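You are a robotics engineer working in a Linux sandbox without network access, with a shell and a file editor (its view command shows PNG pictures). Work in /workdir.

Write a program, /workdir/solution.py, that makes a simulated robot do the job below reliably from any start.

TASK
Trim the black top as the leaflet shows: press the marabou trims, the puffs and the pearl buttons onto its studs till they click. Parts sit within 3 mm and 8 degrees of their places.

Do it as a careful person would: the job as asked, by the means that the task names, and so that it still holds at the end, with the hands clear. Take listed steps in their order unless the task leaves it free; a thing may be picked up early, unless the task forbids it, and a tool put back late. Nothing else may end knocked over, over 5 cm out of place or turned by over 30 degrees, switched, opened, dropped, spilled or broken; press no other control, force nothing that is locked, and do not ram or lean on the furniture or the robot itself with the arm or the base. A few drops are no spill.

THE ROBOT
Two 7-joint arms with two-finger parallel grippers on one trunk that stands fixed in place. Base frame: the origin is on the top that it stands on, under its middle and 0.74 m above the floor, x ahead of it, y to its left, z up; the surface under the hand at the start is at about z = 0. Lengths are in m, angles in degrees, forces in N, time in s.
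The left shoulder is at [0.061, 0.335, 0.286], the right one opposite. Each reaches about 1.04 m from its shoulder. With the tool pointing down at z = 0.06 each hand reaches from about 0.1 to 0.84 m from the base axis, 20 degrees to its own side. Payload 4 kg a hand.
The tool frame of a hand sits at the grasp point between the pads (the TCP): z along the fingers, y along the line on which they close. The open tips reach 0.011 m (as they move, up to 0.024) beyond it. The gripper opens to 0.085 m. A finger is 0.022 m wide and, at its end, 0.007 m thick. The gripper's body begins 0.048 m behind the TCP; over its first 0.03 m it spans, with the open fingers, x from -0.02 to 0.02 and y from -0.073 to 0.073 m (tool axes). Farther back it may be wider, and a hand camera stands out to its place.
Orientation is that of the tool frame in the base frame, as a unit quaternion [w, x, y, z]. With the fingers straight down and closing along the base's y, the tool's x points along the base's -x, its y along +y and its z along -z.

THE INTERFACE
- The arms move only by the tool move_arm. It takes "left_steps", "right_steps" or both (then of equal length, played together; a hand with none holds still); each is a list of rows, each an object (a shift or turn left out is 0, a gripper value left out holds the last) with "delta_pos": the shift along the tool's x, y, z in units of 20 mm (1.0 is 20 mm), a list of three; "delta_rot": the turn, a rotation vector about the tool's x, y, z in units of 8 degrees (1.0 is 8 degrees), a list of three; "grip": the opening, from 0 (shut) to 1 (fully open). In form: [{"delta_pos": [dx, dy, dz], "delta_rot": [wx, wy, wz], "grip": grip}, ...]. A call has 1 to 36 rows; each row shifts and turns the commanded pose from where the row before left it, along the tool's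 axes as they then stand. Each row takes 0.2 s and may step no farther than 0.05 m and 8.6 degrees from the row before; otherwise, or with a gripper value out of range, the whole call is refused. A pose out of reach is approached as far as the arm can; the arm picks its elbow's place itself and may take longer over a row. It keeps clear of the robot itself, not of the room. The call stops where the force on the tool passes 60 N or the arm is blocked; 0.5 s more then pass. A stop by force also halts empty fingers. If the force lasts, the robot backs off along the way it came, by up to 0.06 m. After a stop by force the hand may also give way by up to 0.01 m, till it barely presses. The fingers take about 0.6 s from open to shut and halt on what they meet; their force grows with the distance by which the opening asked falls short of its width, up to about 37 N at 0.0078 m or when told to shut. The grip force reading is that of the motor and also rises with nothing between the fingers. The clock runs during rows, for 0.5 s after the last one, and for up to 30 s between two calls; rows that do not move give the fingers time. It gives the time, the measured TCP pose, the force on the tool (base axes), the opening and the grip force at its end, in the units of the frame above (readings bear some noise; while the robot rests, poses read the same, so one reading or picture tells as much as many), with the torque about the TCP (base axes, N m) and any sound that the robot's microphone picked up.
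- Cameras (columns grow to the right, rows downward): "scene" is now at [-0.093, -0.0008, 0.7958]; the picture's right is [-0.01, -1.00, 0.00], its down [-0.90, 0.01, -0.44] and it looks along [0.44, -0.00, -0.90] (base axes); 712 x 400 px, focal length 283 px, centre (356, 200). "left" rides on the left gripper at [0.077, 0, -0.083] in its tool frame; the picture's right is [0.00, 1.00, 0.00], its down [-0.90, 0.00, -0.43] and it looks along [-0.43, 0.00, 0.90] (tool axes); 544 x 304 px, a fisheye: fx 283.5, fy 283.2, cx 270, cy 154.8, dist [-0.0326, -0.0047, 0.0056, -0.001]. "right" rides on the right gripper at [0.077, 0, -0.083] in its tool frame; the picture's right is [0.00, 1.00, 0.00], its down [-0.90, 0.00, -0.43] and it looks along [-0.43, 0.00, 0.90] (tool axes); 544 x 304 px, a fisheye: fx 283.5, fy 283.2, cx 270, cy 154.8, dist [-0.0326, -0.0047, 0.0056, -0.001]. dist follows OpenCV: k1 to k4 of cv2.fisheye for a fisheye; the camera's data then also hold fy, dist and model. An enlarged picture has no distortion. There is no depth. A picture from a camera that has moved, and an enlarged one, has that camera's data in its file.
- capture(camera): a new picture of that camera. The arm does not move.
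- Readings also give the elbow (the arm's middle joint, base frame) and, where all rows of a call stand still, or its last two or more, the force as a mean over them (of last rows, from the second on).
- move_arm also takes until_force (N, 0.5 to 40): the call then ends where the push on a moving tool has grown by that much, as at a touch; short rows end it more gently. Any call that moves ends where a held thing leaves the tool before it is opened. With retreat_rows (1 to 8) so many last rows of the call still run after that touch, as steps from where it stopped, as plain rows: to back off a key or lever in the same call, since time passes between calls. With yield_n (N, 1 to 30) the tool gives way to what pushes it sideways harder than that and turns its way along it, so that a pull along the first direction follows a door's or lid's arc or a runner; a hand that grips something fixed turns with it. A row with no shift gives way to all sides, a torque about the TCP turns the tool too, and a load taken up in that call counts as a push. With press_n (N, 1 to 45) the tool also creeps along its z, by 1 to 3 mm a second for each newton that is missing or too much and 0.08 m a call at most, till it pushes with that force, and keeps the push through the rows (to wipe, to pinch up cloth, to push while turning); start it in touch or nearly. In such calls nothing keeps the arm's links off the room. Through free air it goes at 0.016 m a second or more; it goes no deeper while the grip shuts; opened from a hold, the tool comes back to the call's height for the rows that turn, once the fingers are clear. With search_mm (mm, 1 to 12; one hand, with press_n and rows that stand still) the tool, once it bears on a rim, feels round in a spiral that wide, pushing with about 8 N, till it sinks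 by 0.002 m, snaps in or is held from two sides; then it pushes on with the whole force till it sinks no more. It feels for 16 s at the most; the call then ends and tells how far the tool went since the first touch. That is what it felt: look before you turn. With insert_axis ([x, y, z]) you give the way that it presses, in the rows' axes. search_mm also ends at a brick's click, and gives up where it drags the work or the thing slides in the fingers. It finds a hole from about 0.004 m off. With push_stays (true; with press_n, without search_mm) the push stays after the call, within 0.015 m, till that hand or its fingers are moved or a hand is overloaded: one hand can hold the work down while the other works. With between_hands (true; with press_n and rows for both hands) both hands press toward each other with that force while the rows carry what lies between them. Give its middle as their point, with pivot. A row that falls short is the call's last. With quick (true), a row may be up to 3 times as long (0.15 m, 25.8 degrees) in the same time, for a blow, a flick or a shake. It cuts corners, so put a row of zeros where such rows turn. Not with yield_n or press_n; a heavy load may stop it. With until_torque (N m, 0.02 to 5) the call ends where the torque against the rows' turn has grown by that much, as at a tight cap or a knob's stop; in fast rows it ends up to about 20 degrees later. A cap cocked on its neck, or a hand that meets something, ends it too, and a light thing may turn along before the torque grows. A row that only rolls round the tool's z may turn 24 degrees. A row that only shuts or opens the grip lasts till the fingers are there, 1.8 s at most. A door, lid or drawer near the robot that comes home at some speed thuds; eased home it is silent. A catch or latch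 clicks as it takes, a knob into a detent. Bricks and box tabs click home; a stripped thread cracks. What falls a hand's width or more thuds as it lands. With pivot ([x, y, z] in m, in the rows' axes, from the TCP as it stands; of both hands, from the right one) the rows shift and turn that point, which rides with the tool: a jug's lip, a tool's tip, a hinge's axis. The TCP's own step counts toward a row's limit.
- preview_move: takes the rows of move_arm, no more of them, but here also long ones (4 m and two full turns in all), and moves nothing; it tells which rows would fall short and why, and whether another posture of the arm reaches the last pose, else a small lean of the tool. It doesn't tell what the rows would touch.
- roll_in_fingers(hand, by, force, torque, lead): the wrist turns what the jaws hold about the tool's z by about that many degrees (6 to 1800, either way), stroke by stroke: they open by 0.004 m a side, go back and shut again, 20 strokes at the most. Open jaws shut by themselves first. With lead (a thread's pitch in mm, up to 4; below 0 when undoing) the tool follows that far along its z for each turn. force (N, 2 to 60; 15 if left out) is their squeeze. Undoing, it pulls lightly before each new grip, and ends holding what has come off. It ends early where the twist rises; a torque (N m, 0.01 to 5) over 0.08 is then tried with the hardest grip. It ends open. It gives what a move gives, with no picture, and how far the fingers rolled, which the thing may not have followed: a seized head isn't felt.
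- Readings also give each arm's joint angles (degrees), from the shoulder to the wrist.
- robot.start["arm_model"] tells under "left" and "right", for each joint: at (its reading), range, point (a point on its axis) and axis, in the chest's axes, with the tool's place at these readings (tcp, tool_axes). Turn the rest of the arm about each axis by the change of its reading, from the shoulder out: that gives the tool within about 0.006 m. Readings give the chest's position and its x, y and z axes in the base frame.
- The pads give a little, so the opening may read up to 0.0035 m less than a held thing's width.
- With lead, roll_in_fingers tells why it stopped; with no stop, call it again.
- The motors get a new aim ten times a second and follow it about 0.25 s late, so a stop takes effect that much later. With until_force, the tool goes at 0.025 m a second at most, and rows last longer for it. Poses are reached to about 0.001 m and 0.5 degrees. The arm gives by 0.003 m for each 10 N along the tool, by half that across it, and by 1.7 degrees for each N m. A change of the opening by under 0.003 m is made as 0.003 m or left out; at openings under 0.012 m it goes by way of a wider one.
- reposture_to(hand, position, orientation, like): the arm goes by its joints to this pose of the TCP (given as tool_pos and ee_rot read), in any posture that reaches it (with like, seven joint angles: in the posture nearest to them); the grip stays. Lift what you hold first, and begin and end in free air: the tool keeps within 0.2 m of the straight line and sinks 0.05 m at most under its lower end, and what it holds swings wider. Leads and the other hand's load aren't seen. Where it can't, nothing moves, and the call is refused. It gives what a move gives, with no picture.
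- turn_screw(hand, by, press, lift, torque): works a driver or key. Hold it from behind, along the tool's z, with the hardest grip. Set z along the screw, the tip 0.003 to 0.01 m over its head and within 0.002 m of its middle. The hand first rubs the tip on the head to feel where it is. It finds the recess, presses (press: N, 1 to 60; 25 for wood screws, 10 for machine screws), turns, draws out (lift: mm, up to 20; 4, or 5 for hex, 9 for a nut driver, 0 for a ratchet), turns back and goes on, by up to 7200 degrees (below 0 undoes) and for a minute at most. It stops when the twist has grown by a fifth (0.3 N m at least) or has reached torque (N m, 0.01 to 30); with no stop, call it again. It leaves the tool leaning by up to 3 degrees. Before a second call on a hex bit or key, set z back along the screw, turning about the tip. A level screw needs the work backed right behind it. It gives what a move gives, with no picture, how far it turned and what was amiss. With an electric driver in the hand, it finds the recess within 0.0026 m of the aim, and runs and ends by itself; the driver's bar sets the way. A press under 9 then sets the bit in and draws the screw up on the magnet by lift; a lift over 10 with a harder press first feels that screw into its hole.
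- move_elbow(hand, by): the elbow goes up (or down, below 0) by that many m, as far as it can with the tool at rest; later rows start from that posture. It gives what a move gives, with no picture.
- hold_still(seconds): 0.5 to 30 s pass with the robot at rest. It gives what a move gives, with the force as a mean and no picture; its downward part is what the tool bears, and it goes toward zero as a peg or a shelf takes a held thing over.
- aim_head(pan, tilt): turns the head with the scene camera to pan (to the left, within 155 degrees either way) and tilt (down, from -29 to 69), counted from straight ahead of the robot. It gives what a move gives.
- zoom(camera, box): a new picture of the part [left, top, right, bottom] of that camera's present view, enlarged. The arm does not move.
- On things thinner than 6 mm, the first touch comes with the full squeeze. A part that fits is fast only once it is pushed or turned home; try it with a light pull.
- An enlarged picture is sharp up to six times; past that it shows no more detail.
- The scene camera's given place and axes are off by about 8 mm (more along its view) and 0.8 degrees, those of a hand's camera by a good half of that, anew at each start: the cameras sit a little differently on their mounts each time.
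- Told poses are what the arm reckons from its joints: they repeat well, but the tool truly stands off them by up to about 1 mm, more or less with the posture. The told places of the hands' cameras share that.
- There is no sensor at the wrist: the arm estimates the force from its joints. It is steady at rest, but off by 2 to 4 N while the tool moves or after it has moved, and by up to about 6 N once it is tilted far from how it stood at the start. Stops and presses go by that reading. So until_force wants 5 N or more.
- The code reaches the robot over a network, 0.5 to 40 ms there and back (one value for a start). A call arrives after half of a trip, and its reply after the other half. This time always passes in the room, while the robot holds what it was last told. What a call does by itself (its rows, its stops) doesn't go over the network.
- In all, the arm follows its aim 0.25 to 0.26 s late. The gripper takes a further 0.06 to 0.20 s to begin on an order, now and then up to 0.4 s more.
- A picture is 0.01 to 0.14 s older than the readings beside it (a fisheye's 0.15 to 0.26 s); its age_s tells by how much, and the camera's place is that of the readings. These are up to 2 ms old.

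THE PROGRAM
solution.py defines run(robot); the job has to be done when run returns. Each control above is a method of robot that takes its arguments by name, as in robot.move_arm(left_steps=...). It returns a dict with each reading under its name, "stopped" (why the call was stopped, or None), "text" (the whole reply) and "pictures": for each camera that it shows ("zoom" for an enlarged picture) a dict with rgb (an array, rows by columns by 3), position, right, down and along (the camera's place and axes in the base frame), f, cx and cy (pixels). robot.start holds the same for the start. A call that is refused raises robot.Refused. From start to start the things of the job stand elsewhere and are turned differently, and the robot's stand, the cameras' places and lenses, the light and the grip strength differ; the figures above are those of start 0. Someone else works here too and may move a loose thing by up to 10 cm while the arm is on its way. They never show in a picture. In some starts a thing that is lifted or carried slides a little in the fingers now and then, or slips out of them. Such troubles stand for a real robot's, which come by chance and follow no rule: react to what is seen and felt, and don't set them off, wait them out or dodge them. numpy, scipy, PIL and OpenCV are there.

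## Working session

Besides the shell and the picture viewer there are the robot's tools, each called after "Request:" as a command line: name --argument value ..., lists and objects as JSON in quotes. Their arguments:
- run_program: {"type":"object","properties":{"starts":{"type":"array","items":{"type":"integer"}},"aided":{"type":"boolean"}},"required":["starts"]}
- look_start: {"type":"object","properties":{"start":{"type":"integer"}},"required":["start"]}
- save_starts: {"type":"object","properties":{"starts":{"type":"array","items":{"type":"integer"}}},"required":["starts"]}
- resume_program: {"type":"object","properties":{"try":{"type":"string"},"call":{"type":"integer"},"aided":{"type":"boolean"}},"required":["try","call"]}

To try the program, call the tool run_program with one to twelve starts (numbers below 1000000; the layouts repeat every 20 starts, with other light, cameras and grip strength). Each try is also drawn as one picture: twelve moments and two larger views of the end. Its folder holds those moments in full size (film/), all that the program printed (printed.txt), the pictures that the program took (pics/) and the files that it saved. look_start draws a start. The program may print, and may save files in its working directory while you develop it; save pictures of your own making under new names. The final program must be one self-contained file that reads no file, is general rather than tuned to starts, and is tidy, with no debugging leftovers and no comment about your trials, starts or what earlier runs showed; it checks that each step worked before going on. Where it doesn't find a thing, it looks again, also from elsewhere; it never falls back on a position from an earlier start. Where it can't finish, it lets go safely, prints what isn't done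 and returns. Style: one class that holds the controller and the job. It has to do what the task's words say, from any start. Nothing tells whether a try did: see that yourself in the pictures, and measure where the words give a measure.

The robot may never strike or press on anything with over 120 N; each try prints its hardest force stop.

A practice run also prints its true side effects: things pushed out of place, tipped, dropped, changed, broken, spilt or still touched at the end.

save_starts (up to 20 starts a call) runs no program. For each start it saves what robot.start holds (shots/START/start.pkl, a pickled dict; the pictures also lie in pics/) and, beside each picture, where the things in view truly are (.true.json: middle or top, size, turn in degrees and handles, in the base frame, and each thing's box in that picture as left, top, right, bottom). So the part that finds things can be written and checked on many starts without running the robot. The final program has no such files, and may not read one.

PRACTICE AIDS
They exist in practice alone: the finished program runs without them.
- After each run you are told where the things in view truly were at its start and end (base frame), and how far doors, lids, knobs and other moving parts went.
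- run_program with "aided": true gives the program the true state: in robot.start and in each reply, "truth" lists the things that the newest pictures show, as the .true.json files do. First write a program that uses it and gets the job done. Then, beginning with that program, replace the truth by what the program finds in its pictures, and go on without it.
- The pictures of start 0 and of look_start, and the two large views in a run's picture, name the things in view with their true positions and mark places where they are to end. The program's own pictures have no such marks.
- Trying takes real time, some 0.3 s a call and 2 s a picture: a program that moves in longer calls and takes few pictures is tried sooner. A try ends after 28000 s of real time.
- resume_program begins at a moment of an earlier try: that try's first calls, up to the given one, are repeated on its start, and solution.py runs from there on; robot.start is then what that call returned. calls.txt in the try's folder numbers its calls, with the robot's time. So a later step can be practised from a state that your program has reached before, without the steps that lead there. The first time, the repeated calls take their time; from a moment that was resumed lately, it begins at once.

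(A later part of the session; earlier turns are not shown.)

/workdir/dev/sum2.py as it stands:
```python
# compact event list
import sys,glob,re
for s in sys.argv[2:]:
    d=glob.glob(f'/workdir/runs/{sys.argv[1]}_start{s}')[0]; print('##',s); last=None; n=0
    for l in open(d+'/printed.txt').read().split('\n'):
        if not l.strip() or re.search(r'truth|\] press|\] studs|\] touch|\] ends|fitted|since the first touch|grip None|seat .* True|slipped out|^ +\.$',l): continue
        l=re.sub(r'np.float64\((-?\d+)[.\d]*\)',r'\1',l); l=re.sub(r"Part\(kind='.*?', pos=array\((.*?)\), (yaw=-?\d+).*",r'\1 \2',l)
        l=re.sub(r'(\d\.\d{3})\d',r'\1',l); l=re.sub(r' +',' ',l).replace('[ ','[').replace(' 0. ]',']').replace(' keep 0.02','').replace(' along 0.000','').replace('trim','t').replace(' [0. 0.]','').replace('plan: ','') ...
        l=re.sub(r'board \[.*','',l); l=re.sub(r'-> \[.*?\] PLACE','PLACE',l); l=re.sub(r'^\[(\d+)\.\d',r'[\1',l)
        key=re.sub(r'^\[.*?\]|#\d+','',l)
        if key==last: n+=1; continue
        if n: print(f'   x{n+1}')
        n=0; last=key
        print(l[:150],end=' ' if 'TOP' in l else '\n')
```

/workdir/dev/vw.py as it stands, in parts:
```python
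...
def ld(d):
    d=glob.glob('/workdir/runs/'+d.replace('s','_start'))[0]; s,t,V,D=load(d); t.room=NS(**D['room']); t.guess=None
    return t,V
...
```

```bash
cd /workdir; cat src/7_stray* src/8_job*; cat dev/aid_11.py dev/aid_7.py dev/build.sh dev/vw.py dev/off.py
```

```text
    # ------------------------------------------------------------------ parts that have slipped

    def ground_height(self, points):
        """The height of what lies under these points: table, board, cups or parts."""
        local = self.to_board(points * [1, 1, 0])
        bulge = 1 - np.sum(((np.column_stack([local[:, 0], np.abs(local[:, 1])]) - CUP_MIDDLE[:2]) / CUP_HALF[:2]) ** 2, axis=1)
        heights = [(self.off_board(points) < 0) * (BOARD_Z + CUP_HALF[2] * np.sqrt(np.maximum(bulge, 0)))]
        for part in self.parts + self.placed:
            shape = KINDS[part.kind]
            over = self.part_clearance(points * [1, 1, 0] + UP * (part.pos[2] + shape.waist), part) < -0.003
            heights.append(over * (part.pos[2] + shape.outline[-1][1] - 0.002))
        return np.max(heights, axis=0)

    def rest_level(self, part):
        """The height of a part's foot where it has come down on uneven ground."""
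        steps = np.linspace(0.001, KINDS[part.kind].half + 0.004, 12)
        ahead, behind = (self.ground_height(part.pos + side * steps[:, None] * turn("z", part.yaw)[:, 0]) for side in (1, -1))
        return ((ahead[:, None] * steps + behind * steps[:, None]) / (steps[:, None] + steps)).max()

    def novelty(self, view, before, kind):
        """How surely each pixel shows a part of this kind that is new since an earlier picture, and not a known one."""
        self.read_colours(view)
        now, then = (np.log(cv2.GaussianBlur(shot.rgb.astype(np.float32), (0, 0), 1.5) + 6) for shot in (view, before))
        change = now - then
        change -= np.median(change[~view.hidden], axis=0)
        known = self.silhouette(view, [self.outline(part) for part in self.parts])
        known = ndimage.binary_dilation(known, iterations=3)
        return np.clip(np.abs(change).max(axis=2) / 0.2, 0, 1) * (view.masks[kind] & ~view.hidden & ~known)

    def find_stray(self, kind):
        """A part that has come to lie on the board or against something, as the head's pictures show it; or None."""
        grid = self.from_board(lattice(np.arange(TABLE_FRONT, 0.4, 0.0015), np.arange(TABLE_RIGHT, 0.65, 0.0015))[..., :2], 0.025)
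        evidence = shade = np.zeros(grid.shape[:2], np.float32)
        for view, before in zip(self.overview, self.before):
            seen = self.sample(view, self.novelty(view, before, kind).astype(np.float32), grid)
            bright = self.sample(view, cv2.GaussianBlur(self.brightness(view), (0, 0), 1.0), grid)
            evidence, shade = np.where(np.isnan(seen), evidence, seen), np.where(np.isnan(seen), shade, bright)
        score, part = self.match_shape(kind, grid, [(evidence, -1, -0.002, 1)])
        if score < 0.35:
            return None
        if kind == "black trim":
            # On the black cloth its shadow is all that is new; the trim itself shows by its dark edge.
            near = ndimage.find_objects(np.int8(np.linalg.norm(grid - part.pos, axis=2) < 0.085))[0]
            level = np.median(shade[self.part_clearance(grid + UP * TRIM.waist, part) < 0])
            shade = np.clip(shade[near] - level, -0.4, 0.25)
            part = self.match_shape(kind, grid[near], [
                (evidence[near], -1, -0.002, 1), (shade, -0.007, -0.003, 3), (shade, -0.0005, 0.002, -3)])[1]
        shape, pixel, part.tilt = KINDS[kind], self.project(self.scene_view, part.pos), None
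        for _ in range(3):
            level = self.rest_level(part)
            part.pos = self.on_level(self.scene_view, pixel, level + shape.waist + 0.001) * [1, 1, 0] + UP * level
        return part

    def rescue(self, part):
        """Takes a stray part, as low down as there is room for the fingers, to where it can be looked at."""
        floor = self.ground_height(part.pos[None])[0] if KINDS[part.kind].half else part.pos[2]
        levels = np.arange(max(min(floor, BOARD_Z), part.pos[2] - 0.008), part.pos[2] + 0.0075, 0.0035)
        plan = self.fetch_plan([replace(part, pos=np.r_[part.pos[:2], level]) for level in levels], self.handy)
        if not plan:
            raise RuntimeError(f"the stray {part.kind} can't be reached")
        self.carry_out(plan)

    # ------------------------------------------------------------------ parts that have toppled

    def lane(self, part):
        """A hand, its posture above a trim, and the side toward which there is room to roll the trim; or None."""
        for hand, side, camera in itertools.product(self.nearer_hands(part.pos), (90, 270), (0, 180)):
            way, rot = turn("z", part.yaw + side)[:, 0], pointing_down(part.yaw + side + camera)
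            if min(self.leeway(replace(part, pos=part.pos + way * step), part) for step in np.arange(1, 6) * 0.015) < 0.005:
                continue
            poses = [(part.pos + way * ahead + UP * height, rot) for ahead, height in (
                (0, 0.12), (-0.008, 0.08), (-0.008, 0.033), (0.035, 0.033), (0.08, 0.033), (0.08, 0.08), (0.06, 0.12))]
            q = self.posture(hand, *poses[0]) if self.fingers_fit(poses[2], 0.0, part) else None
            if q is not None and self.trace(hand, q, poses, 0.0, KEEP) is not None:
                return hand, q, side
        return None

    def touch_top(self, hand, spot, rot):
        """Brings the shut finger tips down on a trim over a spot of the table; returns the height of its top."""
        self.move(hand, spot + UP * (TIP + 0.03), rot)
        if not self.feel(hand, spot + UP * (TIP + 0.009), rot):
            self.withdraw(hand)
            raise RuntimeError("the trim isn't felt where it was seen")
        return self.pose(hand)[0][2] - TIP

    def roll_up(self, part, hand, q, side):
        """Rolls a trim under the finger tips, like a pencil, till its height shows that it stands on its sockets.

        On its back it is lower than upright, and on its side higher. From its back it is tipped by its far edge.
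        """
        self.park(self.other(hand))
        self.set_gap(hand, 0)
        self.swing(hand, q)
        camera = heading(self.pose(hand)[1][:, 0]) - part.yaw
        for _ in range(7):
            part = self.sight(hand, part, 0.03)
            way, rot = turn("z", part.yaw + side)[:, 0], pointing_down(part.yaw + camera)
            excess = self.touch_top(hand, part.pos - 0.008 * way, rot) - TRIM.outline[-1][1]
            if -0.002 < excess < 0.0013:
                part.tilt = 0
                return self.withdraw(hand)
            if excess < 0:
                self.move(hand, self.pose(hand)[0] + UP * 0.012, rot)
                self.touch_top(hand, part.pos + 0.013 * way, rot)
            start = self.pose(hand)[0] - UP * 0.0015
            stroke = 0.014 * way - 0.0045 * UP if excess < 0 else 0.035 * way - 0.001 * UP
            self.play(hand, self.rows(hand, self.line((start, rot), (start + stroke, rot), 0.002)))
            part.pos = part.pos + 0.6 * stroke * [1, 1, 0]
            self.move(hand, self.pose(hand)[0] + UP * 0.02, rot)
            self.move(hand, part.pos + UP * 0.12, rot)
        raise RuntimeError(f"the {part.kind} won't roll upright")

    def viewpoints(self, part):
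        """A hand, and its postures that look at a part aslant from all round; None if there is no room for them."""
        for hand in self.nearer_hands(part.pos):
            postures = []
            for side in (0, 120, 240):
                for pitch, swivel in itertools.product((-22, -10), (0, 15, -15, 30, -30)):
                    rot = pointing_down(side + swivel, pitch)
                    q = self.posture(hand, part.pos + UP * 0.01 - rot @ [-0.01, 0, 0.1], rot)
                    if q is not None and self.clearance(hand, q, FULL_GAP, self.resting[self.other(hand)]) > KEEP:
                        postures.append(q)
                        break
                else:
                    break
            else:
                return hand, sorted(postures, key=lambda q: q[6])
        return None

    def cap_mismatch(self, view, part):
        """How badly a round part, lying so, explains the pixels of its colour, among which its cap is missing."""
        shape = KINDS[part.kind]
        height = shape.outline[-1][1]
        facing = turn("z", part.yaw) @ turn("y", part.tilt)
        middle = part.pos + UP * (shape.radius if part.tilt == 90 else height / 2)
        ring = np.array([turn("z", angle)[:, 0] for angle in range(0, 360, 20)])
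        body, cap = (np.vstack([ring * radius + UP * (z - height / 2) for radius, z in rings]) @ facing.T + middle
                     for rings in (shape.body, shape.cap))
        drawn = self.silhouette(view, [body])
        if (cap.mean(axis=0) - middle) @ (view.position - middle) > 0:
            drawn &= ~self.silhouette(view, [cap])
        top, left = np.argwhere(drawn).min(axis=0) - 4
        bottom, right = np.argwhere(drawn).max(axis=0) + 5
        reach = int(0.02 * view.f)
        seen = np.pad(view.masks[part.kind], reach)[top:bottom + 2 * reach, left:right + 2 * reach]
        misses = cv2.matchTemplate(np.float32(seen), np.float32(drawn[top:bottom, left:right]), cv2.TM_SQDIFF)
        return misses.min() / view.f ** 2

    def inspect(self, part, hand, postures):
        """Looks at a round part from all round, to learn where and which way up it lies."""
        self.park(self.other(hand))
        self.set_gap(hand, FULL_GAP)
        views, sightings = [], []
        for q in postures:
            self.swing(hand, q)
            views.append(self.look(hand, CLOSE))
            self.note_parts(views[-1])
            sightings += [other for other in self.loose(part.kind) if other not in sightings + [part]
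                          and np.linalg.norm(other.pos - part.pos) < 0.035][:1]
        if len(sightings) < 2 or np.ptp([other.pos for other in sightings], axis=0).max() > 0.012:
            raise RuntimeError(f"the {part.kind} isn't seen where it lay")
        part = Part(part.kind, np.mean([other.pos for other in sightings], axis=0))
        lies = [replace(part, yaw=yaw, tilt=tilt) for yaw, tilt in [(0, 0), (0, 180)] + [(yaw, 90) for yaw in range(0, 360, 10)]]
        part = min(lies, key=lambda lie: sum(self.cap_mismatch(view, lie) for view in views))
        self.parts = [other for other in self.parts if other not in sightings] + [part]
        self.note(f"the {part.kind} lies {'toppled' if part.tilt else 'upright'}")

    def turning(self, part, pose, swing):
        """The tool's poses that lift a toppled round part a little and swing it toward upright."""
        middle = part.pos + UP * (KINDS[part.kind].radius - 0.002)
        rotvecs = np.linspace(0, -swing, 14)[:, None] * turn("z", part.yaw)[:, 1]
        return [(middle + UP * 0.012 + swung @ (pose[0] - middle), swung @ pose[1])
                for swung in Rotation.from_rotvec(rotvecs, degrees=True).as_matrix()]

    def turn_plan(self, part):
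        """A plan to grip a toppled round part with a leaning hand that ends leaning the other way, or None."""
        for (lean, counter), hand, sign in itertools.product(KINDS[part.kind].leans, self.nearer_hands(part.pos), (1, -1)):
            grasp = self.make_grasp(part.kind, sign * lean, 0, 0, 0.014)
            for pick in sorted(self.stances(hand, grasp, part, grasp.gap, KEEP), key=lambda stance: stance.cost):
                for yaw in (pick.yaw, pick.yaw + 180) if part.tilt == 180 else (part.yaw,):
                    start = self.tool_at(grasp, np.r_[part.pos, pick.yaw])
                    poses = self.turning(replace(part, yaw=yaw), start, lean + counter)
                    pos, rot = poses[-1]
                    if (-rot[2, 2] > np.cos(np.radians(counter + 2))
                            and self.fingers_fit((pos - UP * 0.002, rot), grasp.gap, part)
                            and self.trace(hand, pick.q, poses + [drawn_back(pos, rot, HOVER)], grasp.gap, KEEP) is not None):
                        return SimpleNamespace(hand=hand, grasp=grasp, part=part, pick=pick, yaw=yaw, swing=lean + counter)
        return None

    def turn_over(self, plan):
        """Grips a toppled round part, swings it toward upright and sets it down again."""
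        hand, grasp = plan.hand, plan.grasp
        part = Part(grasp.kind, self.pick(plan)[:3], plan.yaw, tilt=None)
        self.carry(hand, grasp, self.turning(part, self.pose(hand), plan.swing))
        self.set_down(hand, grasp, 0.02)
        self.parts.append(part)

    def handy(self, part):
        """Whether a part could be stood up where it lies, even if it lay a little askew."""
        askew = [replace(part, yaw=part.yaw + swivel) for swivel in (-6, 6)]
        if KINDS[part.kind].half:
            return all(map(self.lane, askew))
        return self.viewpoints(part) and (not part.tilt or all(map(self.turn_plan, askew)))

    def stand_up(self, part):
        """One step toward having a part upright: rolls, inspects or turns it, or makes room for that."""
        if KINDS[part.kind].half:
            lane = self.lane(part)
            if lane:
                return self.roll_up(part, *lane)
        elif part.tilt is None:
            viewpoints = self.viewpoints(part)
            if viewpoints:
                return self.inspect(part, *viewpoints)
        else:
            plan = self.turn_plan(part)
            if plan:
                return self.turn_over(plan)
        plan = self.fetch_plan([part], self.handy)
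        if not plan:
            raise RuntimeError(f"there is no room to stand the {part.kind} up")
        return self.carry_out(plan)

    # ------------------------------------------------------------------ the job

    def get_bearings(self):
        """Measures the board, the cameras, the leaflet and the walls."""
        self.find_board()
        self.guess_room()
        self.park(*HANDS)
        boards = []
        for hand in HANDS:
            self.calibrate(hand)
            boards.append(self.board)
            self.park(hand)
        self.board = np.mean(boards, axis=0)
        self.guess_room()
        self.measure_room()
        self.places = [Part(kind, self.from_board(spot, SEAT_Z), self.board[2] + 90)
                       for kind, spots in PLACES.items() for spot in spots]

    def advance(self, place):
        """Does the next thing that is needed to get a part onto a place."""
        kind = place.kind
        if self.astray or not self.loose(kind):
            self.survey()
            stray = self.find_stray(kind)
            self.astray = stray is not None
            if stray:
                return self.rescue(stray)
        if not self.loose(kind):
            self.search(kind)
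        standing = [part for part in self.loose(kind) if part.tilt == 0]
        if standing:
            return self.carry_out(self.make_plan(standing, place))
        if not self.loose(kind):
            self.patience -= 5
            raise RuntimeError(f"no loose {kind} can be found")
        return self.stand_up(self.loose(kind)[0])

    def recover(self, kind):
        """After a mishap: sets down what a hand still holds, lifts the hands clear and looks over the table."""
        for hand in HANDS:
            pos, rot = self.pose(hand)
            if self.holds(hand) and self.state[hand + "_grip_force"] > 10:
                self.feel(hand, np.r_[pos[:2], TIP], rot, 0.002)
                self.let_go(hand, kind)
                self.dropped.add(kind)
                self.astray = True
            elif pos[2] < 0.08:
                self.withdraw(hand)
        self.survey()

    def fill(self, place):
        """Works at a place till a part has clicked onto it, or too much has gone wrong."""
        self.survey()
        self.before, self.misses, self.patience = self.overview, [], 12
        for _ in range(30):
            if not self.attempt(self.advance, place):
                self.attempt(self.recover, place.kind)
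                self.patience -= 1
            if place in self.placed or self.patience <= 0:
                break

    def work(self):
        if self.attempt(self.get_bearings):
            for place in self.places:
                self.attempt(self.fill, place)
            self.attempt(self.park, *HANDS)
        missing = [kind for kind, spots in PLACES.items() for _ in spots]
        for place in self.placed:
            missing.remove(place.kind)
        print(f"Not done: {', '.join(missing)}." if missing else "All parts have clicked onto their studs.")
# stress test: the harness lets go of the part at a random moment of the main carry
def run(robot):
    t=instrument(robot)
    rng=np.random.default_rng(int(abs(robot.start['pictures']['scene']['rgb'].astype(int).sum())))
    oc=t.carry; count={}
    def carry(hand,grasp,poses):
        key=len(t.placed)
        if len(poses)>6 and count.get(key,0)<1 and len(poses)!=14 and rng.random()<0.6:
            count[key]=1
            k=int(rng.integers(2,len(poses)))
            rows=t.rows(hand,poses)[:k+2]
            rows[k-1]['grip']=(t.gap(hand)+0.006)/FULL_GAP
            t.play(hand,rows); t.play(hand,[{}]*2); t.set_gap(hand,0)
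            t.note(f"DROP {grasp.kind} at {t.pose(hand)[0]} {k}/{len(poses)} gap {t.gap(hand)}")
            if t.holds(hand): return oc(hand,grasp,poses[k+1:] or poses[-1:])
            try: t.check_hold(hand,grasp)
            finally:
                t.look('scene',(-.8,-.6,.8,.6))
                print('      LIES',[(x['centre'],x['yaw'],x['tilt']) for x in t.last['truth'] or [] if grasp.kind.split()[-1] in x['name'] and 'leaf' not in x['name'] and np.linalg.norm(np.array(x['centre'][:2])-t.pose(hand)[0][:2])<0.12 and not any(np.linalg.norm(p.pos[:2]-x['centre'][:2])<.003 for p in t.placed)],'board',t.board[:2])
        return oc(hand,grasp,poses)
    t.carry=carry
    try: t.work()
    except Exception: print(traceback.format_exc())
    t.save()
import traceback
def instrument(robot):
    t=TopTrimmer(robot); np.set_printoptions(precision=4,suppress=True,linewidth=200)
    log=[]; ol=t.look; oc=t.call; oz=robot.zoom; last={}
    class R:
        def __getattr__(s,k): return getattr(robot,k)
        def zoom(s,**a): r=oz(**a); last['truth']=r.get('truth'); return r
    t.robot=R(); t.log=log; t.last=last
    def look(c,w=None):
        v=ol(c,w); log.append(dict(vars(v),truth=last.get('truth'),t=t.state['t'],parts=[dict(vars(p)) for p in t.parts],placed=[dict(vars(p)) for p in t.placed]))
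        if c in HANDS:
            p,R_=t.pose(c)
            for x in last.get('truth') or []:
                d=R_.T@(np.array(x['centre'])-p)
                if np.linalg.norm(d)<0.06 and 'top' not in x['name'][-4:]: print(f"      #{len(log)-1} truth {x['name'][-6:]} {x['centre']} in tool {(d*1000).round()} yaw {x['yaw']} tilt {x['tilt']} z {x['foot_top_z']}")
        return v
    def call(k,**a):
        r=oc(k,**a); extra=[l[:150] for l in r['text'].split('\n') if not any(l.startswith(k) for k in('left','right','t:','chest','head','stops so','heard: snap','pictures')) and 'force on the tool changed' not in l and l.strip()]
        if extra and k!='reposture_to' or r['stopped'] and 'changed' not in r['stopped']: print('      !',k,r['t'],extra)
        return r
    t.look=look; t.call=call
    def wrap_(name,before=None,after=None):
        f=getattr(t,name)
        def g(*a,**k):
            if before: before(*a,**k)
            r=f(*a,**k)
            if after: after(r,*a,**k)
            return r
        setattr(t,name,g)
    def ang(g): return Rotation.from_matrix(pointing_down(0).T@g.rot).as_euler('YXZ',degrees=True).round()[:2]
    wrap_('carry_out',lambda P: t.note(f"plan: #{len(log)} {P.part.kind} {P.part.pos} yaw {P.part.yaw:.0f} tilt {P.part.tilt} -> {P.target.pos} {'PLACE' if P.target in t.places else 'spot'} {P.hand} {ang(P.grasp)} along {P.grasp.pos[0]:.3f} keep {P.keep}"))
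    wrap_("turn_over",lambda P: t.note(f"turn: #{len(log)} {P.part.kind} {P.part.pos} yaw {P.part.yaw:.0f} tilt {P.part.tilt} swing {P.swing} {P.hand} {ang(P.grasp)}"))
    wrap_('press',None,lambda r,h,f,**o: t.note(f"press {f} {o or ''}: {t.pose(h)[0]} F {t.state[h+'_wrist_force']} gap {t.gap(h)} fast {t.fast} {[l[7:30] for l in t.state['text'].splitlines() if l.startswith('heard')]}"))
    wrap_('held_ends',None,lambda r,v,p: t.note(f"ends {(r*1000).round(1)}"))
    wrap_('sight_studs',None,lambda r,h,p: t.note(f"studs {((r-p.pos)*1000).round(1)}"))
    wrap_('seat',None,lambda r,h,g,s: t.note(f"seat {g.kind} {r} off {((t.pose(h)[0]-t.tool_at(g,s)[0])*1000).round(1)}"))
    wrap_('move',None,lambda r,h,p,R,step=0,**o: o.get('until_force') and r and t.note(f"touch {((t.pose(h)[0]-p)*1000).round(1)} F {t.state[h+'_wrist_force']}"))
    wrap_('match_shape',None,lambda r,k,g,l: len(l)==1 and setattr(t,'score',r[0]))
    wrap_('tamp',lambda *a: t.note('TAMP'))
    wrap_('find_stray',None,lambda r,k: t.note(f"stray #{len(log)} {k} score {getattr(t,'score',0):.2f} {r}"))
    wrap_('search',lambda k: t.note(f"search #{len(log)} {k}"))
    t.wrap_=wrap_
    on=t.note
    def note(x):
        on(x)
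        if isinstance(x,Exception) and not isinstance(x,RuntimeError): print('CRASH',traceback.format_exc())
    t.note=note
    wrap_('touch_top',None,lambda r,h,s,R: t.note(f"TOP {r*1000:.1f}"))
    wrap_('grip',None,lambda r,h,*a: t.note(f"grip {r} gap {t.gap(h)} force {t.state[h+'_grip_force']}"))
    def save():
        pickle.dump(dict(views=log,board=t.board,mount=t.mount,room=vars(t.room) if t.room else None),open('data.pkl','wb'))
        print(' '*2450+'.')
    t.save=save
    return t
#!/bin/sh
# build.sh [tail]: solution.py from src (+ logging and an experiment tail); no argument = the final program
cd /workdir
if [ -n "$1" ]; then cat src/*.py dev/tail_common.py dev/aid_7.py $1 > solution.py; else cat src/*.py dev/tail_run.py > solution.py; fi
python3 -m py_compile solution.py
# vw.py cols size run:index ... : contact sheet of logged views with masks
from off import *
def ld(d):
    d=glob.glob('/workdir/runs/'+d.replace('s','_start'))[0]; s,t,V,D=load(d); t.room=NS(**D['room']); t.guess=None
    return t,V
if __name__=='__main__':
    cols,size=int(sys.argv[1]),int(sys.argv[2]); ims=[]; C={}
    for a in sys.argv[3:]:
        d,idx=a.split(':')
        if d not in C:
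            C[d]=ld(d)
        t,V=C[d]
        for i in idx.split(','):
            m=i.endswith('m'); v=V[int(i.rstrip('m'))]; im=v.rgb[...,::-1].copy()
            if m:
                for u in V[1:7]: t.read_colours(u)
                t.read_colours(v); h=v.hidden|v.board; im[h]=im[h]*0.6+[60,0,0]
                for k,c in zip(v.masks,[(0,255,255),(255,255,0),(0,0,255),(255,0,255)]): im[v.masks[k]&~v.hidden]=im[v.masks[k]&~v.hidden]*.5+np.array(c)*.5
                print(d,i,[(p.kind,p.pos[:2].round(4).tolist(),round(p.yaw),round(p.whole,2)) for p in t.find_parts(v)])
            k=size/max(im.shape[:2]); im=cv2.resize(im,None,fx=k,fy=k,interpolation=cv2.INTER_AREA); o=np.zeros((size,size,3),'u1'); o[:im.shape[0],:im.shape[1]]=im[:size,:size]
            cv2.putText(o,f'{d}:{i}',(3,12),0,.4,(0,0,255)); ims.append(o)
    ims+=[ims[0]*0]*(-len(ims)%cols)
    cv2.imwrite('/workdir/v/a.png',np.vstack([np.hstack(ims[i:i+cols]) for i in range(0,len(ims),cols)]))
import sys,pickle,json,glob,numpy as np,cv2,importlib
from types import SimpleNamespace as NS
src=''.join(open(f).read() for f in sorted(glob.glob('/workdir/src/*.py')))
S=NS(); g={'__name__':__name__}; exec(compile(src,'src','exec'),g); globals().update({k:v for k,v in g.items() if not k.startswith('__')})
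np.set_printoptions(precision=4,suppress=True,linewidth=170)
def mk(s): return TopTrimmer(NS(start=pickle.load(open(f'/workdir/shots/{s%20}/start.pkl','rb')),Refused=ValueError))
def truth(s):
    th={}
    for c in ('scene','left','right'):
        for t in json.load(open(f'/workdir/shots/{s%20}/pics/000_{c}.true.json'))['things']: th[(t['name'],tuple(t['centre']))]=t
    return list(th.values())
def load(d):
    s=int(d.split('start')[1]); t=mk(s); D=pickle.load(open(d+'/data.pkl','rb')); t.board=D['board']; t.mount=D['mount']
    return s,t,[NS(**v) for v in D['views']],D
```

```bash
cd /workdir; for s in 25 23 49 52; do echo "=== $s"; python3 dev/sum2.py 030 $s | grep -v PLACE | cut -c1-190 | head -32; done
```

```text
=== 25
## 25
[99] DROP button at [0.343 -0.155 0.071] 23/28 gap 0.0
 LIES [([0.385, -0.219, 0.028], 175.0, 180)] 
[107] stray #25 button score 1.00 [0.386, -0.220, 0.021] yaw=-0
[107] #25 button [0.386 -0.220 0.021] yaw -0 tilt None -> [0.475 -0.419] spot right
[197] the button lies toppled
[197] turn: #36 button [0.475 -0.420] yaw 0 tilt 180 swing 80 right [40. 0.]
[252] the button lies toppled
[252] turn: #40 button [0.480 -0.420] yaw 120 tilt 90 swing 80 right [40. 0.]
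[308] the button lies upright
[329] DROP button at [0.297 -0.099 0.071] 22/23 gap 0.0
 LIES [([0.312, -0.124, 0.028], -99.0, 1)] 
[338] stray #54 button score 1.00 [0.310, -0.126, 0.021] yaw=-0
[338] #54 button [0.310 -0.126 0.021] yaw -0 tilt None -> [0.315 -0.459] spot right
[380] the button lies upright
[434] the button isn't seen where it lay
   x12
[701] DROP white t at [0.407 0.042 0.075] 12/27 gap 0.0
 LIES [([0.413, 0.087, 0.029], 165.0, 0), ([0.359, 0.151, 0.01], -167.0, 0)] 
[708] stray #150 white t score 0.94 [0.409, 0.087, 0.021] yaw=161
[708] #150 white t [0.409 0.087 0.021] yaw 162 tilt None -> [0.436 0.220] spot left
[798] DROP white t at [0.368 0.068 0.075] 7/21 gap 0.0
 LIES [([0.366, 0.101, 0.029], 173.0, 0)] 
[805] stray #168 white t score 0.99 [0.362, 0.102, 0.021] yaw=173
[805] #168 white t [0.362 0.102 0.021] yaw 174 tilt None -> [0.316 0.220] spot left
[1021] DROP black t at [0.262 -0.198 0.076] 22/30 gap 0.0
 LIES [([0.278, -0.243, 0.036], -114.0, 41)] 
[1029] stray #205 black t score 0.99 [0.279, -0.241, 0.026] yaw=62
[1029] #205 black t [0.279 -0.241 0.021] yaw 63 tilt None -> [0.355 -0.379] spot right [10. 0.] along -0.002
[1063] #206 black t [0.175 -0.405] yaw 116 tilt 0.0 -> [0.315 -0.499] spot right [-17. 0.] along 0.045
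[1155] TOP 14.6    x2
[1173] TOP 21.5 [1187] TOP 14.5 [1194] TOP 14.6 [1204] TOP 21.5 [1218] TOP 14.6 [1226] TOP 14.4 [1236] TOP 21.7 [1250] TOP 14.6 [1257] TOP 14.3 [1261] the black t won't roll upright
=== 23
## 23
[98] DROP button at [0.298 -0.016 0.072] 20/23 gap 0.0
 LIES [([0.296, -0.023, 0.028], -88.0, 0)] 
[106] stray #25 button score 1.00 [0.293, -0.022, 0.021] yaw=-0
[106] #25 button [0.293 -0.022 0.021] yaw -0 tilt None -> [0.346 0.280] spot right
[180] #33 button [0.216 -0.417] yaw 0 tilt 0.0 -> [0.346 0.360] spot left [-10. 0.] along 0.007
[287] the button lies upright
[305] DROP button at [0.301 0.194 0.071] 6/19 gap 0.0
 LIES [] 
[312] stray #55 button score 0.06 None
[331] the button lies toppled
[331] #58 button [0.377 0.391] yaw 170 tilt 90 -> [0.386 -0.359] spot left [10. 0.] along -0.002
 ! move_arm 358.1 ['stopped in row 36 (left hand): the held thing left the tool; the commanded pose is now the measured one']
[370] stray #65 button score 0.12 None
[392] the button isn't seen where it lay
   x10
[716] DROP white t at [0.340 -0.000 0.074] 23/25 gap 0.0
 LIES [([0.339, 0.048, 0.032], 103.0, 1)] 
[723] stray #145 white t score 1.00 [0.338, 0.049, 0.021] yaw=98
[723] #145 white t [0.338 0.049 0.021] yaw 99 tilt None -> [0.346 0.320] spot left
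[833] DROP white t at [0.343 0.286 0.075] 3/15 gap 0.0
 LIES [] 
[842] stray #164 white t score 0.03 None
[842] #164 white t [0.308 0.314] yaw 100 tilt None -> [0.346 0.320] spot left along 0.025
[881] TOP 14.8 [889] TOP 15.0 [900] TOP 21.8 [907] the white t isn't seen where it lay
[922] TOP 14.7 [929] TOP 15.0 [939] TOP 21.9 [946] the white t isn't seen where it lay
[961] TOP 14.9    x2
[978] TOP 21.7 [991] TOP 14.8 [998] TOP 14.7 [1008] TOP 21.9 [1015] the white t isn't seen where it lay
[1030] TOP 14.9 [1037] TOP 14.6 [1047] TOP 21.5 [1054] the white t isn't seen where it lay
[1069] TOP 14.6 [1076] TOP 14.8 [1086] TOP 21.8 [1093] the white t isn't seen where it lay
[1108] TOP 14.8    x2
[1127] TOP 15.0 [1134] TOP 14.9 [1144] TOP 21.9 [1151] the white t isn't seen where it lay
=== 49
## 49
[187] DROP button at [0.372 -0.208 0.071] 14/27 gap 0.0
 LIES [([0.38, -0.299, 0.007], 12.0, 180)] 
[193] stray #39 button score 0.20 None
[211] the button lies toppled
[211] #42 button [0.380 -0.297] yaw 0 tilt 180 -> [0.448 -0.279] spot right along 0.005
[258] the button lies toppled
[258] turn: #46 button [0.447 -0.278] yaw 0 tilt 180 swing 80 right [40. 0.]
[311] the button lies toppled
[340] the button isn't seen where it lay
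   x11
[692] #133 white t [0.176 0.390] yaw 88 tilt 0.0 -> [0.286 0.479] spot left [-17. 14.] along 0.027
 ! move_arm 826.2 ['stopped in row 7 (right hand): the held thing left the tool; the commanded pose is now the measured one']
[835] stray #159 black t score 0.19 None
[972] DROP puff at [0.489 0.040 0.084] 22/31 gap 0.0
 LIES [([0.48, 0.097, 0.038], 163.0, 41)] 
[979] stray #185 puff score 1.00 [0.481, 0.098, 0.021] yaw=0
[979] #185 puff [0.481 0.098 0.021] yaw 0 tilt None -> [0.446 0.280] spot left
[1066] the puff lies upright
[1083] DROP puff at [0.453 0.263 0.085] 2/13 gap 0.0
 LIES [([0.446, 0.283, 0.017], 164.0, 41)] 
[1088] stray #206 puff score 0.05 None
[1113] the puff lies upright
[1168] TAMP
[1175] the puff hasn't clicked
[1180] stray #219 puff score 1.00 [0.487, 0.064 , 0.021] yaw=0
[1180] #219 puff [0.487 0.064 0.021] yaw 0 tilt None -> [0.446 0.280] spot left
[1231] the puff lies upright
[1282] TAMP
[1289] the puff hasn't clicked
[1294] stray #233 puff score 0.31 None
[1294] search #233 puff
=== 52
## 52
[96] DROP button at [0.405 -0.087 0.072] 17/24 gap 0.0
 LIES [([0.414, -0.127, 0.029], 61.0, 8)] 
[103] stray #25 button score 1.00 [0.416, -0.129, 0.021] yaw=0
[103] #25 button [0.416 -0.129 0.021] yaw 0 tilt None -> [0.486 -0.319] spot right
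[185] DROP button at [0.459 -0.179 0.072] 14/27 gap 0.0
 LIES [([0.495, -0.218, 0.01], 0.0, 90)] 
[194] stray #43 button score 0.08 None
[219] the button isn't seen where it lay
   x23
[958] #201 white t [0.167 0.224] yaw 24 tilt 0.0 -> [0.166 0.080] spot right along 0.025
[985] DROP white t at [0.179 0.137 0.075] 7/11 gap 0.0
 LIES [([0.17, 0.155, 0.01], -136.0, 0)] 
[995] stray #210 white t score 0.02 None
[995] #210 white t [0.170 0.155] yaw 44 tilt None -> [0.166 0.080] spot right
[1190] DROP black t at [0.256 -0.263 0.075] 3/13 gap 0.0
 LIES [([0.255, -0.299, 0.01], -114.0, 0)] 
[1198] stray #244 black t score 0.13 None
[1275] DROP puff at [0.438 0.151 0.085] 8/23 gap 0.0
 LIES [([0.425, 0.19, 0.036], -160.0, 43)] 
[1282] stray #263 puff score 1.00 [0.427, 0.190, 0.021] yaw=0
[1282] #263 puff [0.427 0.190 0.021] yaw 0 tilt None -> [0.446 0.280] spot left
[1305] #264 puff [0.684 0.262] yaw 0 tilt 0.0 -> [0.526 0.320] spot left [-25. 0.] along 0.009 keep 0.008
[1414] the puff lies upright
[1480] TAMP
[1487] the puff hasn't clicked
[1493] stray #286 puff score 0.86 [0.479, 0.127, 0.021] yaw=0
[1493] #286 puff [0.479 0.127 0.021] yaw 0 tilt None -> [0.446 0.280] spot left
[1539] the puff lies toppled
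[1539] turn: #290 puff [0.448 0.279] yaw 90 tilt 90 swing 90 left [-35. 0.]
[1599] the puff isn't seen where it lay
[1630] the puff lies upright
```

```bash
cd /workdir; sed -n 72,84p src/4_parts.py; cat dev/tail_common.py dev/tail_run.py dev/sum2.py
```

```text
        red, green, blue = np.log(cv2.GaussianBlur(view.rgb.astype(np.float32), (0, 0), blur) + 6).transpose(2, 0, 1)
        return red - green, blue - green, cv2.GaussianBlur(view.rgb.astype(np.float32).mean(axis=2), (0, 0), 0.6)

    def finger_blocks(self, pos, rot, gap):
        """Convex blocks that cover the fingers and the palm, as the hand's own camera sees them."""
        half = gap / 2
        shapes = [[(0.012, half, half + 0.009, 0.025), (0.012, half - 0.001, half + 0.012, -0.016)],
                  [(0.008, half + 0.004, half + 0.016, 0.016), (0.015, half + 0.002, half + 0.032, -0.012)],
                  [(0.02, half + 0.002, half + 0.042, -0.014), (0.021, 0.012, 0.078, -0.05)],
                  [(0.022, 0.0, 0.078, -0.047), (0.04, 0.0, 0.06, -0.075)]]
        return [np.array([(sign * x, side * y, z) for x, near, far, z in shape for y in (near, far) for sign in (-1, 1)])
                @ rot.T + pos for shape in shapes for side in (-1, 1)]


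import pickle
def dsave(name,pic,**k):
    cv2.imwrite(name+'.png',pic['rgb'][...,::-1]); pickle.dump({**pic,**k},open(name+'.pkl','wb'))
def js(t,h,tag=''):
    L=t.state; print(tag,L[h+'_tool_pos'],'F',L[h+'_wrist_force'],'T',L[h+'_ft_torque'],'gap',L[h+'_finger_gap'],'t',L['t'],[l[:60] for l in L['text'].split('\n') if not any(l.startswith(k) for k in('left','right','t:','chest','head','stops so'))])
def tr(r,name,near):
    for t in r.get('truth',[]):
        if name in t['name'] and np.linalg.norm(np.array(t['centre'][:2])-near[:2])<0.05: print('   truth',t['centre'],t['yaw'],t['tilt'],t['foot_top_z'])


def run(robot):
    TopTrimmer(robot).work()
# compact event list
import sys,glob,re
for s in sys.argv[2:]:
    d=glob.glob(f'/workdir/runs/{sys.argv[1]}_start{s}')[0]; print('##',s); last=None; n=0
    for l in open(d+'/printed.txt').read().split('\n'):
        if not l.strip() or re.search(r'truth|\] press|\] studs|\] touch|\] ends|fitted|since the first touch|grip None|seat .* True|slipped out|^ +\.$',l): continue
        l=re.sub(r'np.float64\((-?\d+)[.\d]*\)',r'\1',l); l=re.sub(r"Part\(kind='.*?', pos=array\((.*?)\), (yaw=-?\d+).*",r'\1 \2',l)
        l=re.sub(r'(\d\.\d{3})\d',r'\1',l); l=re.sub(r' +',' ',l).replace('[ ','[').replace(' 0. ]',']').replace(' keep 0.02','').replace(' along 0.000','').replace('trim','t').replace(' [0. 0.]','').replace('plan: ','').replace(' s]',']')
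        l=re.sub(r'board \[.*','',l); l=re.sub(r'-> \[.*?\] PLACE','PLACE',l); l=re.sub(r'^\[(\d+)\.\d',r'[\1',l)
        key=re.sub(r'^\[.*?\]|#\d+','',l)
        if key==last: n+=1; continue
        if n: print(f'   x{n+1}')
        n=0; last=key
        print(l[:150],end=' ' if 'TOP' in l else '\n')
```

```bash
cd /workdir/dev; grep -n "isn't seen" -B6 ../runs/030_start25/printed.txt | sed -n 1,40p | cut -c1-200; python3 vw.py 4 330 030s25:67m,68m,69m,70m 030s23:66m,67m,68m,69m 030s49:50m,51m,52m,53m 030s52:44m,45m,46m,47m
```

```text
64-[ 403.8 s] touch [-0.1  0.1  5.6] F [1.3, -0.1, -0.2]
65-[ 405.1 s] touch [-0.1  0.2  5.6] F [1.2, 1.1, -0.7]
66-[ 406.8 s] press 15 : [ 0.2975 -0.0991  0.0501] F [-0.2, 0.0, 14.5] gap 0.0201 fast False []
67-[ 408.5 s] press 25 : [ 0.2973 -0.099   0.0491] F [-3.5, -1.0, 25.8] gap 0.0201 fast True ['snap']
68-[ 410.2 s] press 5 : [ 0.2973 -0.099   0.0491] F [1.1, 1.5, 5.1] gap 0.0201 fast True []
69-[ 410.2 s] seat button True off [-0.3  0.5 -0.6]
70:[ 434.2 s] the button isn't seen where it lay
71:[ 456.3 s] the button isn't seen where it lay
72:[ 478.7 s] the button isn't seen where it lay
73:[ 500.4 s] the button isn't seen where it lay
74:[ 522.1 s] the button isn't seen where it lay
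75:[ 544.0 s] the button isn't seen where it lay
76:[ 565.6 s] the button isn't seen where it lay
77:[ 587.2 s] the button isn't seen where it lay
78:[ 608.6 s] the button isn't seen where it lay
79:[ 630.5 s] the button isn't seen where it lay
80:[ 652.5 s] the button isn't seen where it lay
81:[ 674.1 s] the button isn't seen where it lay
030s25 67m [('black trim', [0.3662, -0.404], 157, np.float64(1.0)), ('black trim', [0.5415, -0.5248], 160, np.float64(0.56))]
030s25 68m [('white trim', [0.4281, 0.2625], 27, np.float64(1.0)), ('white trim', [0.407, 0.3308], 178, np.float64(1.0)), ('white trim', [0.36, 0.1519], 13, np.float64(0.72)), ('puff', [0.5762, 0.2279], 0, np.float64(1.0)), ('puff', [0.1327, 0.1382], 0, np.float64(1.0))]
030s25 69m [('black trim', [0.5365, -0.532], 149, np.float64(1.0)), ('black trim', [0.3653, -0.4042], 157, np.float64(1.0))]
030s25 70m [('white trim', [0.3604, 0.1525], 13, np.float64(0.75)), ('black trim', [0.3657, -0.4046], 157, np.float64(1.0))]
030s23 66m [('black trim', [0.3415, -0.3411], 74, np.float64(0.5))]
030s23 67m [('button', [0.3493, -0.2258], 0, np.float64(0.47)), ('black trim', [0.3463, -0.342], 81, np.float64(0.69)), ('black trim', [0.5491, -0.3551], 121, np.float64(0.78))]
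030s23 68m [('white trim', [0.4169, 0.33], 92, np.float64(1.0)), ('white trim', [0.3282, 0.4313], 5, np.float64(1.0)), ('white trim', [0.0483, 0.2054], 149, np.float64(1.0)), ('puff', [0.4738, 0.277], 0, np.float64(1.0)), ('puff', [0.2168, 0.3022], 0, np.float64(1.0))]
030s23 69m [('button', [0.349, -0.2239], 0, np.float64(0.56)), ('black trim', [0.5511, -0.356], 121, np.float64(1.0)), ('black trim', [0.3462, -0.3431], 81, np.float64(1.0)), ('black trim', [0.1661, -0.3123], 48, np.float64(0.64))]
030s49 50m [('black trim', [0.368, -0.3346], 107, np.float64(0.5))]
030s49 51m []
030s49 52m [('black trim', [0.3699, -0.334], 109, np.float64(1.0)), ('black trim', [0.5578, -0.4938], 102, np.float64(0.72))]
030s49 53m [('white trim', [0.5354, 0.3394], 97, np.float64(1.0)), ('white trim', [0.1665, 0.1799], 57, np.float64(1.0)), ('white trim', [0.1775, 0.3915], 87, np.float64(0.5)), ('puff', [0.4299, 0.4464], 0, np.float64(1.0)), ('puff', [0.3477, 0.2976], 0, np.float64(1.0))]
030s52 44m [('button', [0.4836, -0.3188], 0, np.float64(1.0))]
030s52 45m [('button', [0.4832, -0.3181], 0, np.float64(1.0)), ('black trim', [0.4024, -0.2742], 34, np.float64(0.53)), ('black trim', [0.5995, -0.4595], 133, np.float64(1.0))]
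030s52 46m [('white trim', [0.482, 0.317], 71, np.float64(1.0)), ('white trim', [0.3487, 0.3888], 7, np.float64(1.0)), ('white trim', [0.167, 0.2244], 24, np.float64(1.0)), ('puff', [0.6846, 0.262], 0, np.float64(0.61)), ('puff', [0.4023, 0.283], 0, np.float64(1.0))]
030s52 47m [('button', [0.4989, -0.2172], 0, np.float64(0.5)), ('button', [0.4832, -0.3185], 0, np.float64(1.0)), ('black trim', [0.6023, -0.4619], 133, np.float64(1.0)), ('black trim', [0.4026, -0.276], 35, np.float64(1.0)), ('black trim', [0.2562, -0.3007], 66, np.float64(1.0))]
```

View /workdir/v/a.png

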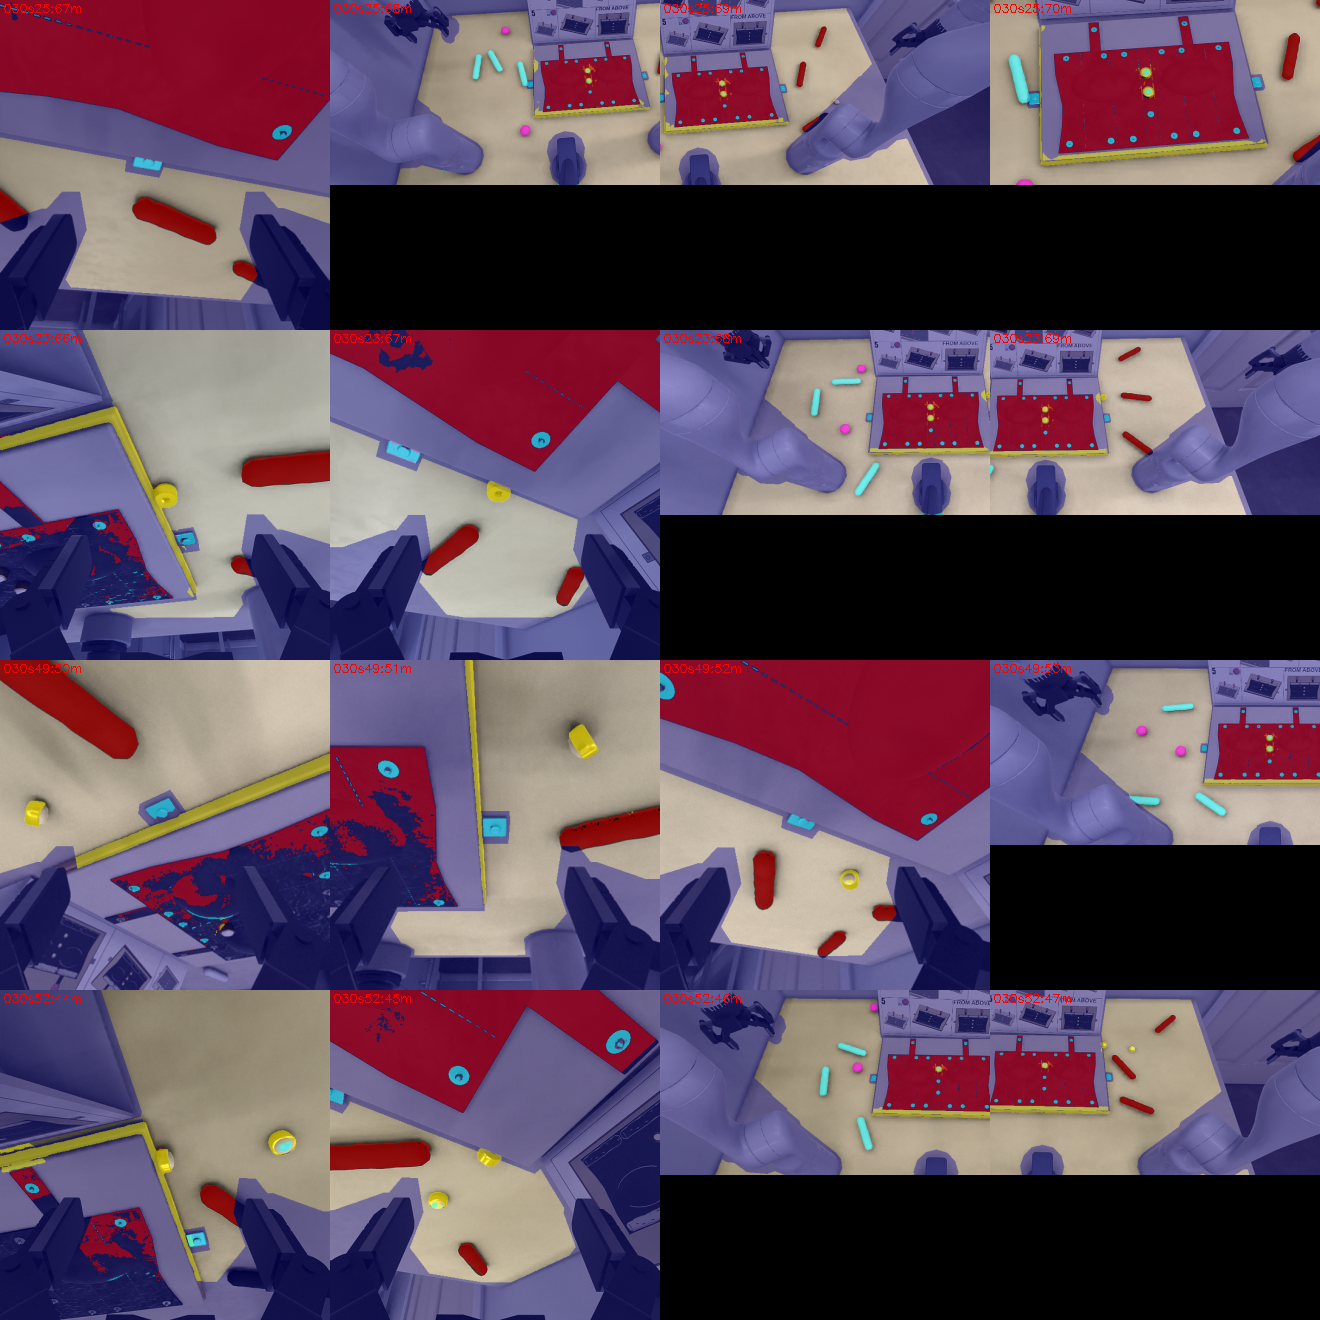

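```bash
cd /workdir/dev; cat > t23.py <<'E'
from vw import *
for d,rng in (('030s25',range(50,70)),('030s49',range(44,57))):
    t,V=ld(d); print(d,t.board)
    for i in rng:
        v=V[i]; print(i,v.camera,round(v.t),[(p['pos'][:2].round(3).tolist(),p['tilt'],round(p['whole'],2),round(p['yaw'])) for p in v.parts if p['kind']=='button'],
          [(x['centre'],x['tilt'],x['yaw']) for x in v.truth or [] if 'button' in x['name'] and x['centre'][2]<.02])
E
python3 t23.py
```

```text
030s25 [ 0.3159 -0.0996 -0.0133]
50 scene 336 [] [([0.244, -0.502, 0.007], 0, 168.0)]
51 scene 338 [] [([0.244, -0.502, 0.007], 0, 168.0)]
52 scene 338 [] [([0.244, -0.502, 0.007], 0, 168.0)]
53 scene 338 [] [([0.244, -0.502, 0.007], 0, 168.0)]
54 right 348 [] [([0.244, -0.502, 0.007], 0, 168.0)]
55 right 371 [([0.316, -0.46], None, 1.0, 0)] [([0.312, -0.457, 0.007], 0, -95.0), ([0.244, -0.502, 0.007], 0, 168.0)]
56 right 376 [([0.245, -0.502], None, np.float64(1.0), 0), ([0.313, -0.459], None, np.float64(1.0), 0), ([0.328, -0.321], None, np.float64(0.42), 0)] [([0.312, -0.457, 0.007], 0, -95.0), ([0.244, -0.502, 0.007], 0, 168.0)]
57 right 380 [([0.328, -0.321], None, np.float64(0.42), 0), ([0.315, -0.458], None, np.float64(1.0), 0), ([0.246, -0.502], None, np.float64(1.0), 0)] [([0.312, -0.457, 0.007], 0, -95.0), ([0.244, -0.502, 0.007], 0, 168.0)]
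58 right 386 [([0.328, -0.321], None, np.float64(0.42), 0), ([0.246, -0.501], None, np.float64(0.81), 0), ([0.314, -0.458], 0, 1.0, 0)] [([0.312, -0.457, 0.007], 0, -95.0), ([0.244, -0.502, 0.007], 0, 168.0)]
59 right 390 [([0.328, -0.321], None, np.float64(0.42), 0), ([0.313, -0.458], 0.0, np.float64(1.0), 0), ([0.245, -0.502], None, np.float64(1.0), 0)] [([0.312, -0.457, 0.007], 0, -95.0), ([0.244, -0.502, 0.007], 0, 168.0)]
60 right 393 [([0.328, -0.321], None, np.float64(0.42), 0), ([0.245, -0.502], None, np.float64(1.0), 0)] [([0.313, -0.459, 0.007], 0, -95.0), ([0.244, -0.502, 0.007], 0, 168.0)]
61 right 399 [([0.328, -0.321], None, np.float64(0.42), 0), ([0.245, -0.502], None, np.float64(1.0), 0)] [([0.244, -0.502, 0.007], 0, 168.0)]
62 scene 418 [([0.328, -0.321], None, np.float64(0.42), 0), ([0.245, -0.502], None, np.float64(1.0), 0)] [([0.244, -0.502, 0.007], 0, 168.0)]
63 scene 418 [([0.328, -0.321], None, np.float64(0.42), 0), ([0.245, -0.502], None, np.float64(1.0), 0)] [([0.244, -0.502, 0.007], 0, 168.0)]
64 scene 418 [([0.328, -0.321], None, np.float64(0.42), 0), ([0.245, -0.502], None, np.float64(1.0), 0)] [([0.244, -0.502, 0.007], 0, 168.0)]
65 right 425 [([0.328, -0.321], None, np.float64(0.42), 0), ([0.245, -0.502], None, np.float64(1.0), 0)] [([0.244, -0.502, 0.007], 0, 168.0)]
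66 right 430 [([0.328, -0.321], None, np.float64(0.42), 0), ([0.245, -0.502], None, np.float64(1.0), 0)] [([0.244, -0.502, 0.007], 0, 168.0)]
67 right 434 [([0.328, -0.321], None, np.float64(0.42), 0), ([0.245, -0.502], None, np.float64(1.0), 0)] [([0.244, -0.502, 0.007], 0, 168.0)]
68 scene 440 [([0.328, -0.321], None, np.float64(0.42), 0), ([0.245, -0.502], None, np.float64(1.0), 0)] [([0.244, -0.502, 0.007], 0, 168.0)]
69 scene 440 [([0.328, -0.321], None, np.float64(0.42), 0), ([0.245, -0.502], None, np.float64(1.0), 0)] [([0.244, -0.502, 0.007], 0, 168.0)]
030s49 [0.3675 0.     0.1322]
44 right 248 [([0.449, -0.276], None, np.float64(1.0), 0)] [([0.448, -0.279, 0.007], 180, 13.0)]
45 right 259 [([0.445, -0.279], None, np.float64(1.0), 0)] [([0.448, -0.279, 0.007], 180, 13.0)]
46 right 276 [([0.448, -0.279], 180, 1.0, 0)] [([0.448, -0.279, 0.007], 180, 13.0)]
47 right 295 [([0.448, -0.278], None, 1.0, 135)] [([0.45, -0.276, 0.01], 90, 42.0)]
48 right 301 [([0.454, -0.272], None, np.float64(1.0), 0), ([0.375, -0.215], None, np.float64(0.44), 0)] [([0.45, -0.276, 0.01], 90, 42.0)]
49 right 311 [([0.375, -0.215], None, np.float64(0.44), 0), ([0.446, -0.277], None, np.float64(1.0), 0)] [([0.45, -0.276, 0.01], 90, 42.0)]
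50 right 328 [([0.375, -0.215], None, np.float64(0.44), 0), ([0.452, -0.277], 90, 1.0, 140)] [([0.45, -0.276, 0.01], 90, 42.0)]
51 right 335 [([0.375, -0.215], None, np.float64(0.44), 0), ([0.458, -0.274], None, np.float64(1.0), 0)] [([0.45, -0.276, 0.01], 90, 42.0)]
52 right 341 [([0.375, -0.215], None, np.float64(0.44), 0), ([0.449, -0.279], None, np.float64(1.0), 0)] [([0.45, -0.276, 0.01], 90, 42.0)]
53 scene 346 [([0.375, -0.215], None, np.float64(0.44), 0), ([0.456, -0.282], None, np.float64(1.0), 0)] [([0.45, -0.276, 0.01], 90, 42.0)]
54 scene 346 [([0.375, -0.215], None, np.float64(0.44), 0), ([0.456, -0.282], None, np.float64(1.0), 0)] [([0.45, -0.276, 0.01], 90, 42.0)]
55 scene 346 [([0.375, -0.215], None, np.float64(0.44), 0), ([0.456, -0.282], None, np.float64(1.0), 0)] [([0.45, -0.276, 0.01], 90, 42.0)]
56 right 354 [([0.375, -0.215], None, np.float64(0.44), 0), ([0.457, -0.28], None, np.float64(1.0), 0)] [([0.45, -0.276, 0.01], 90, 42.0)]
```

```bash
cd /workdir/dev; python3 vw.py 3 450 030s25:55m,55 030s49:47m 030s23:66m,66,65m >/dev/null
```

```text
(no output)
```

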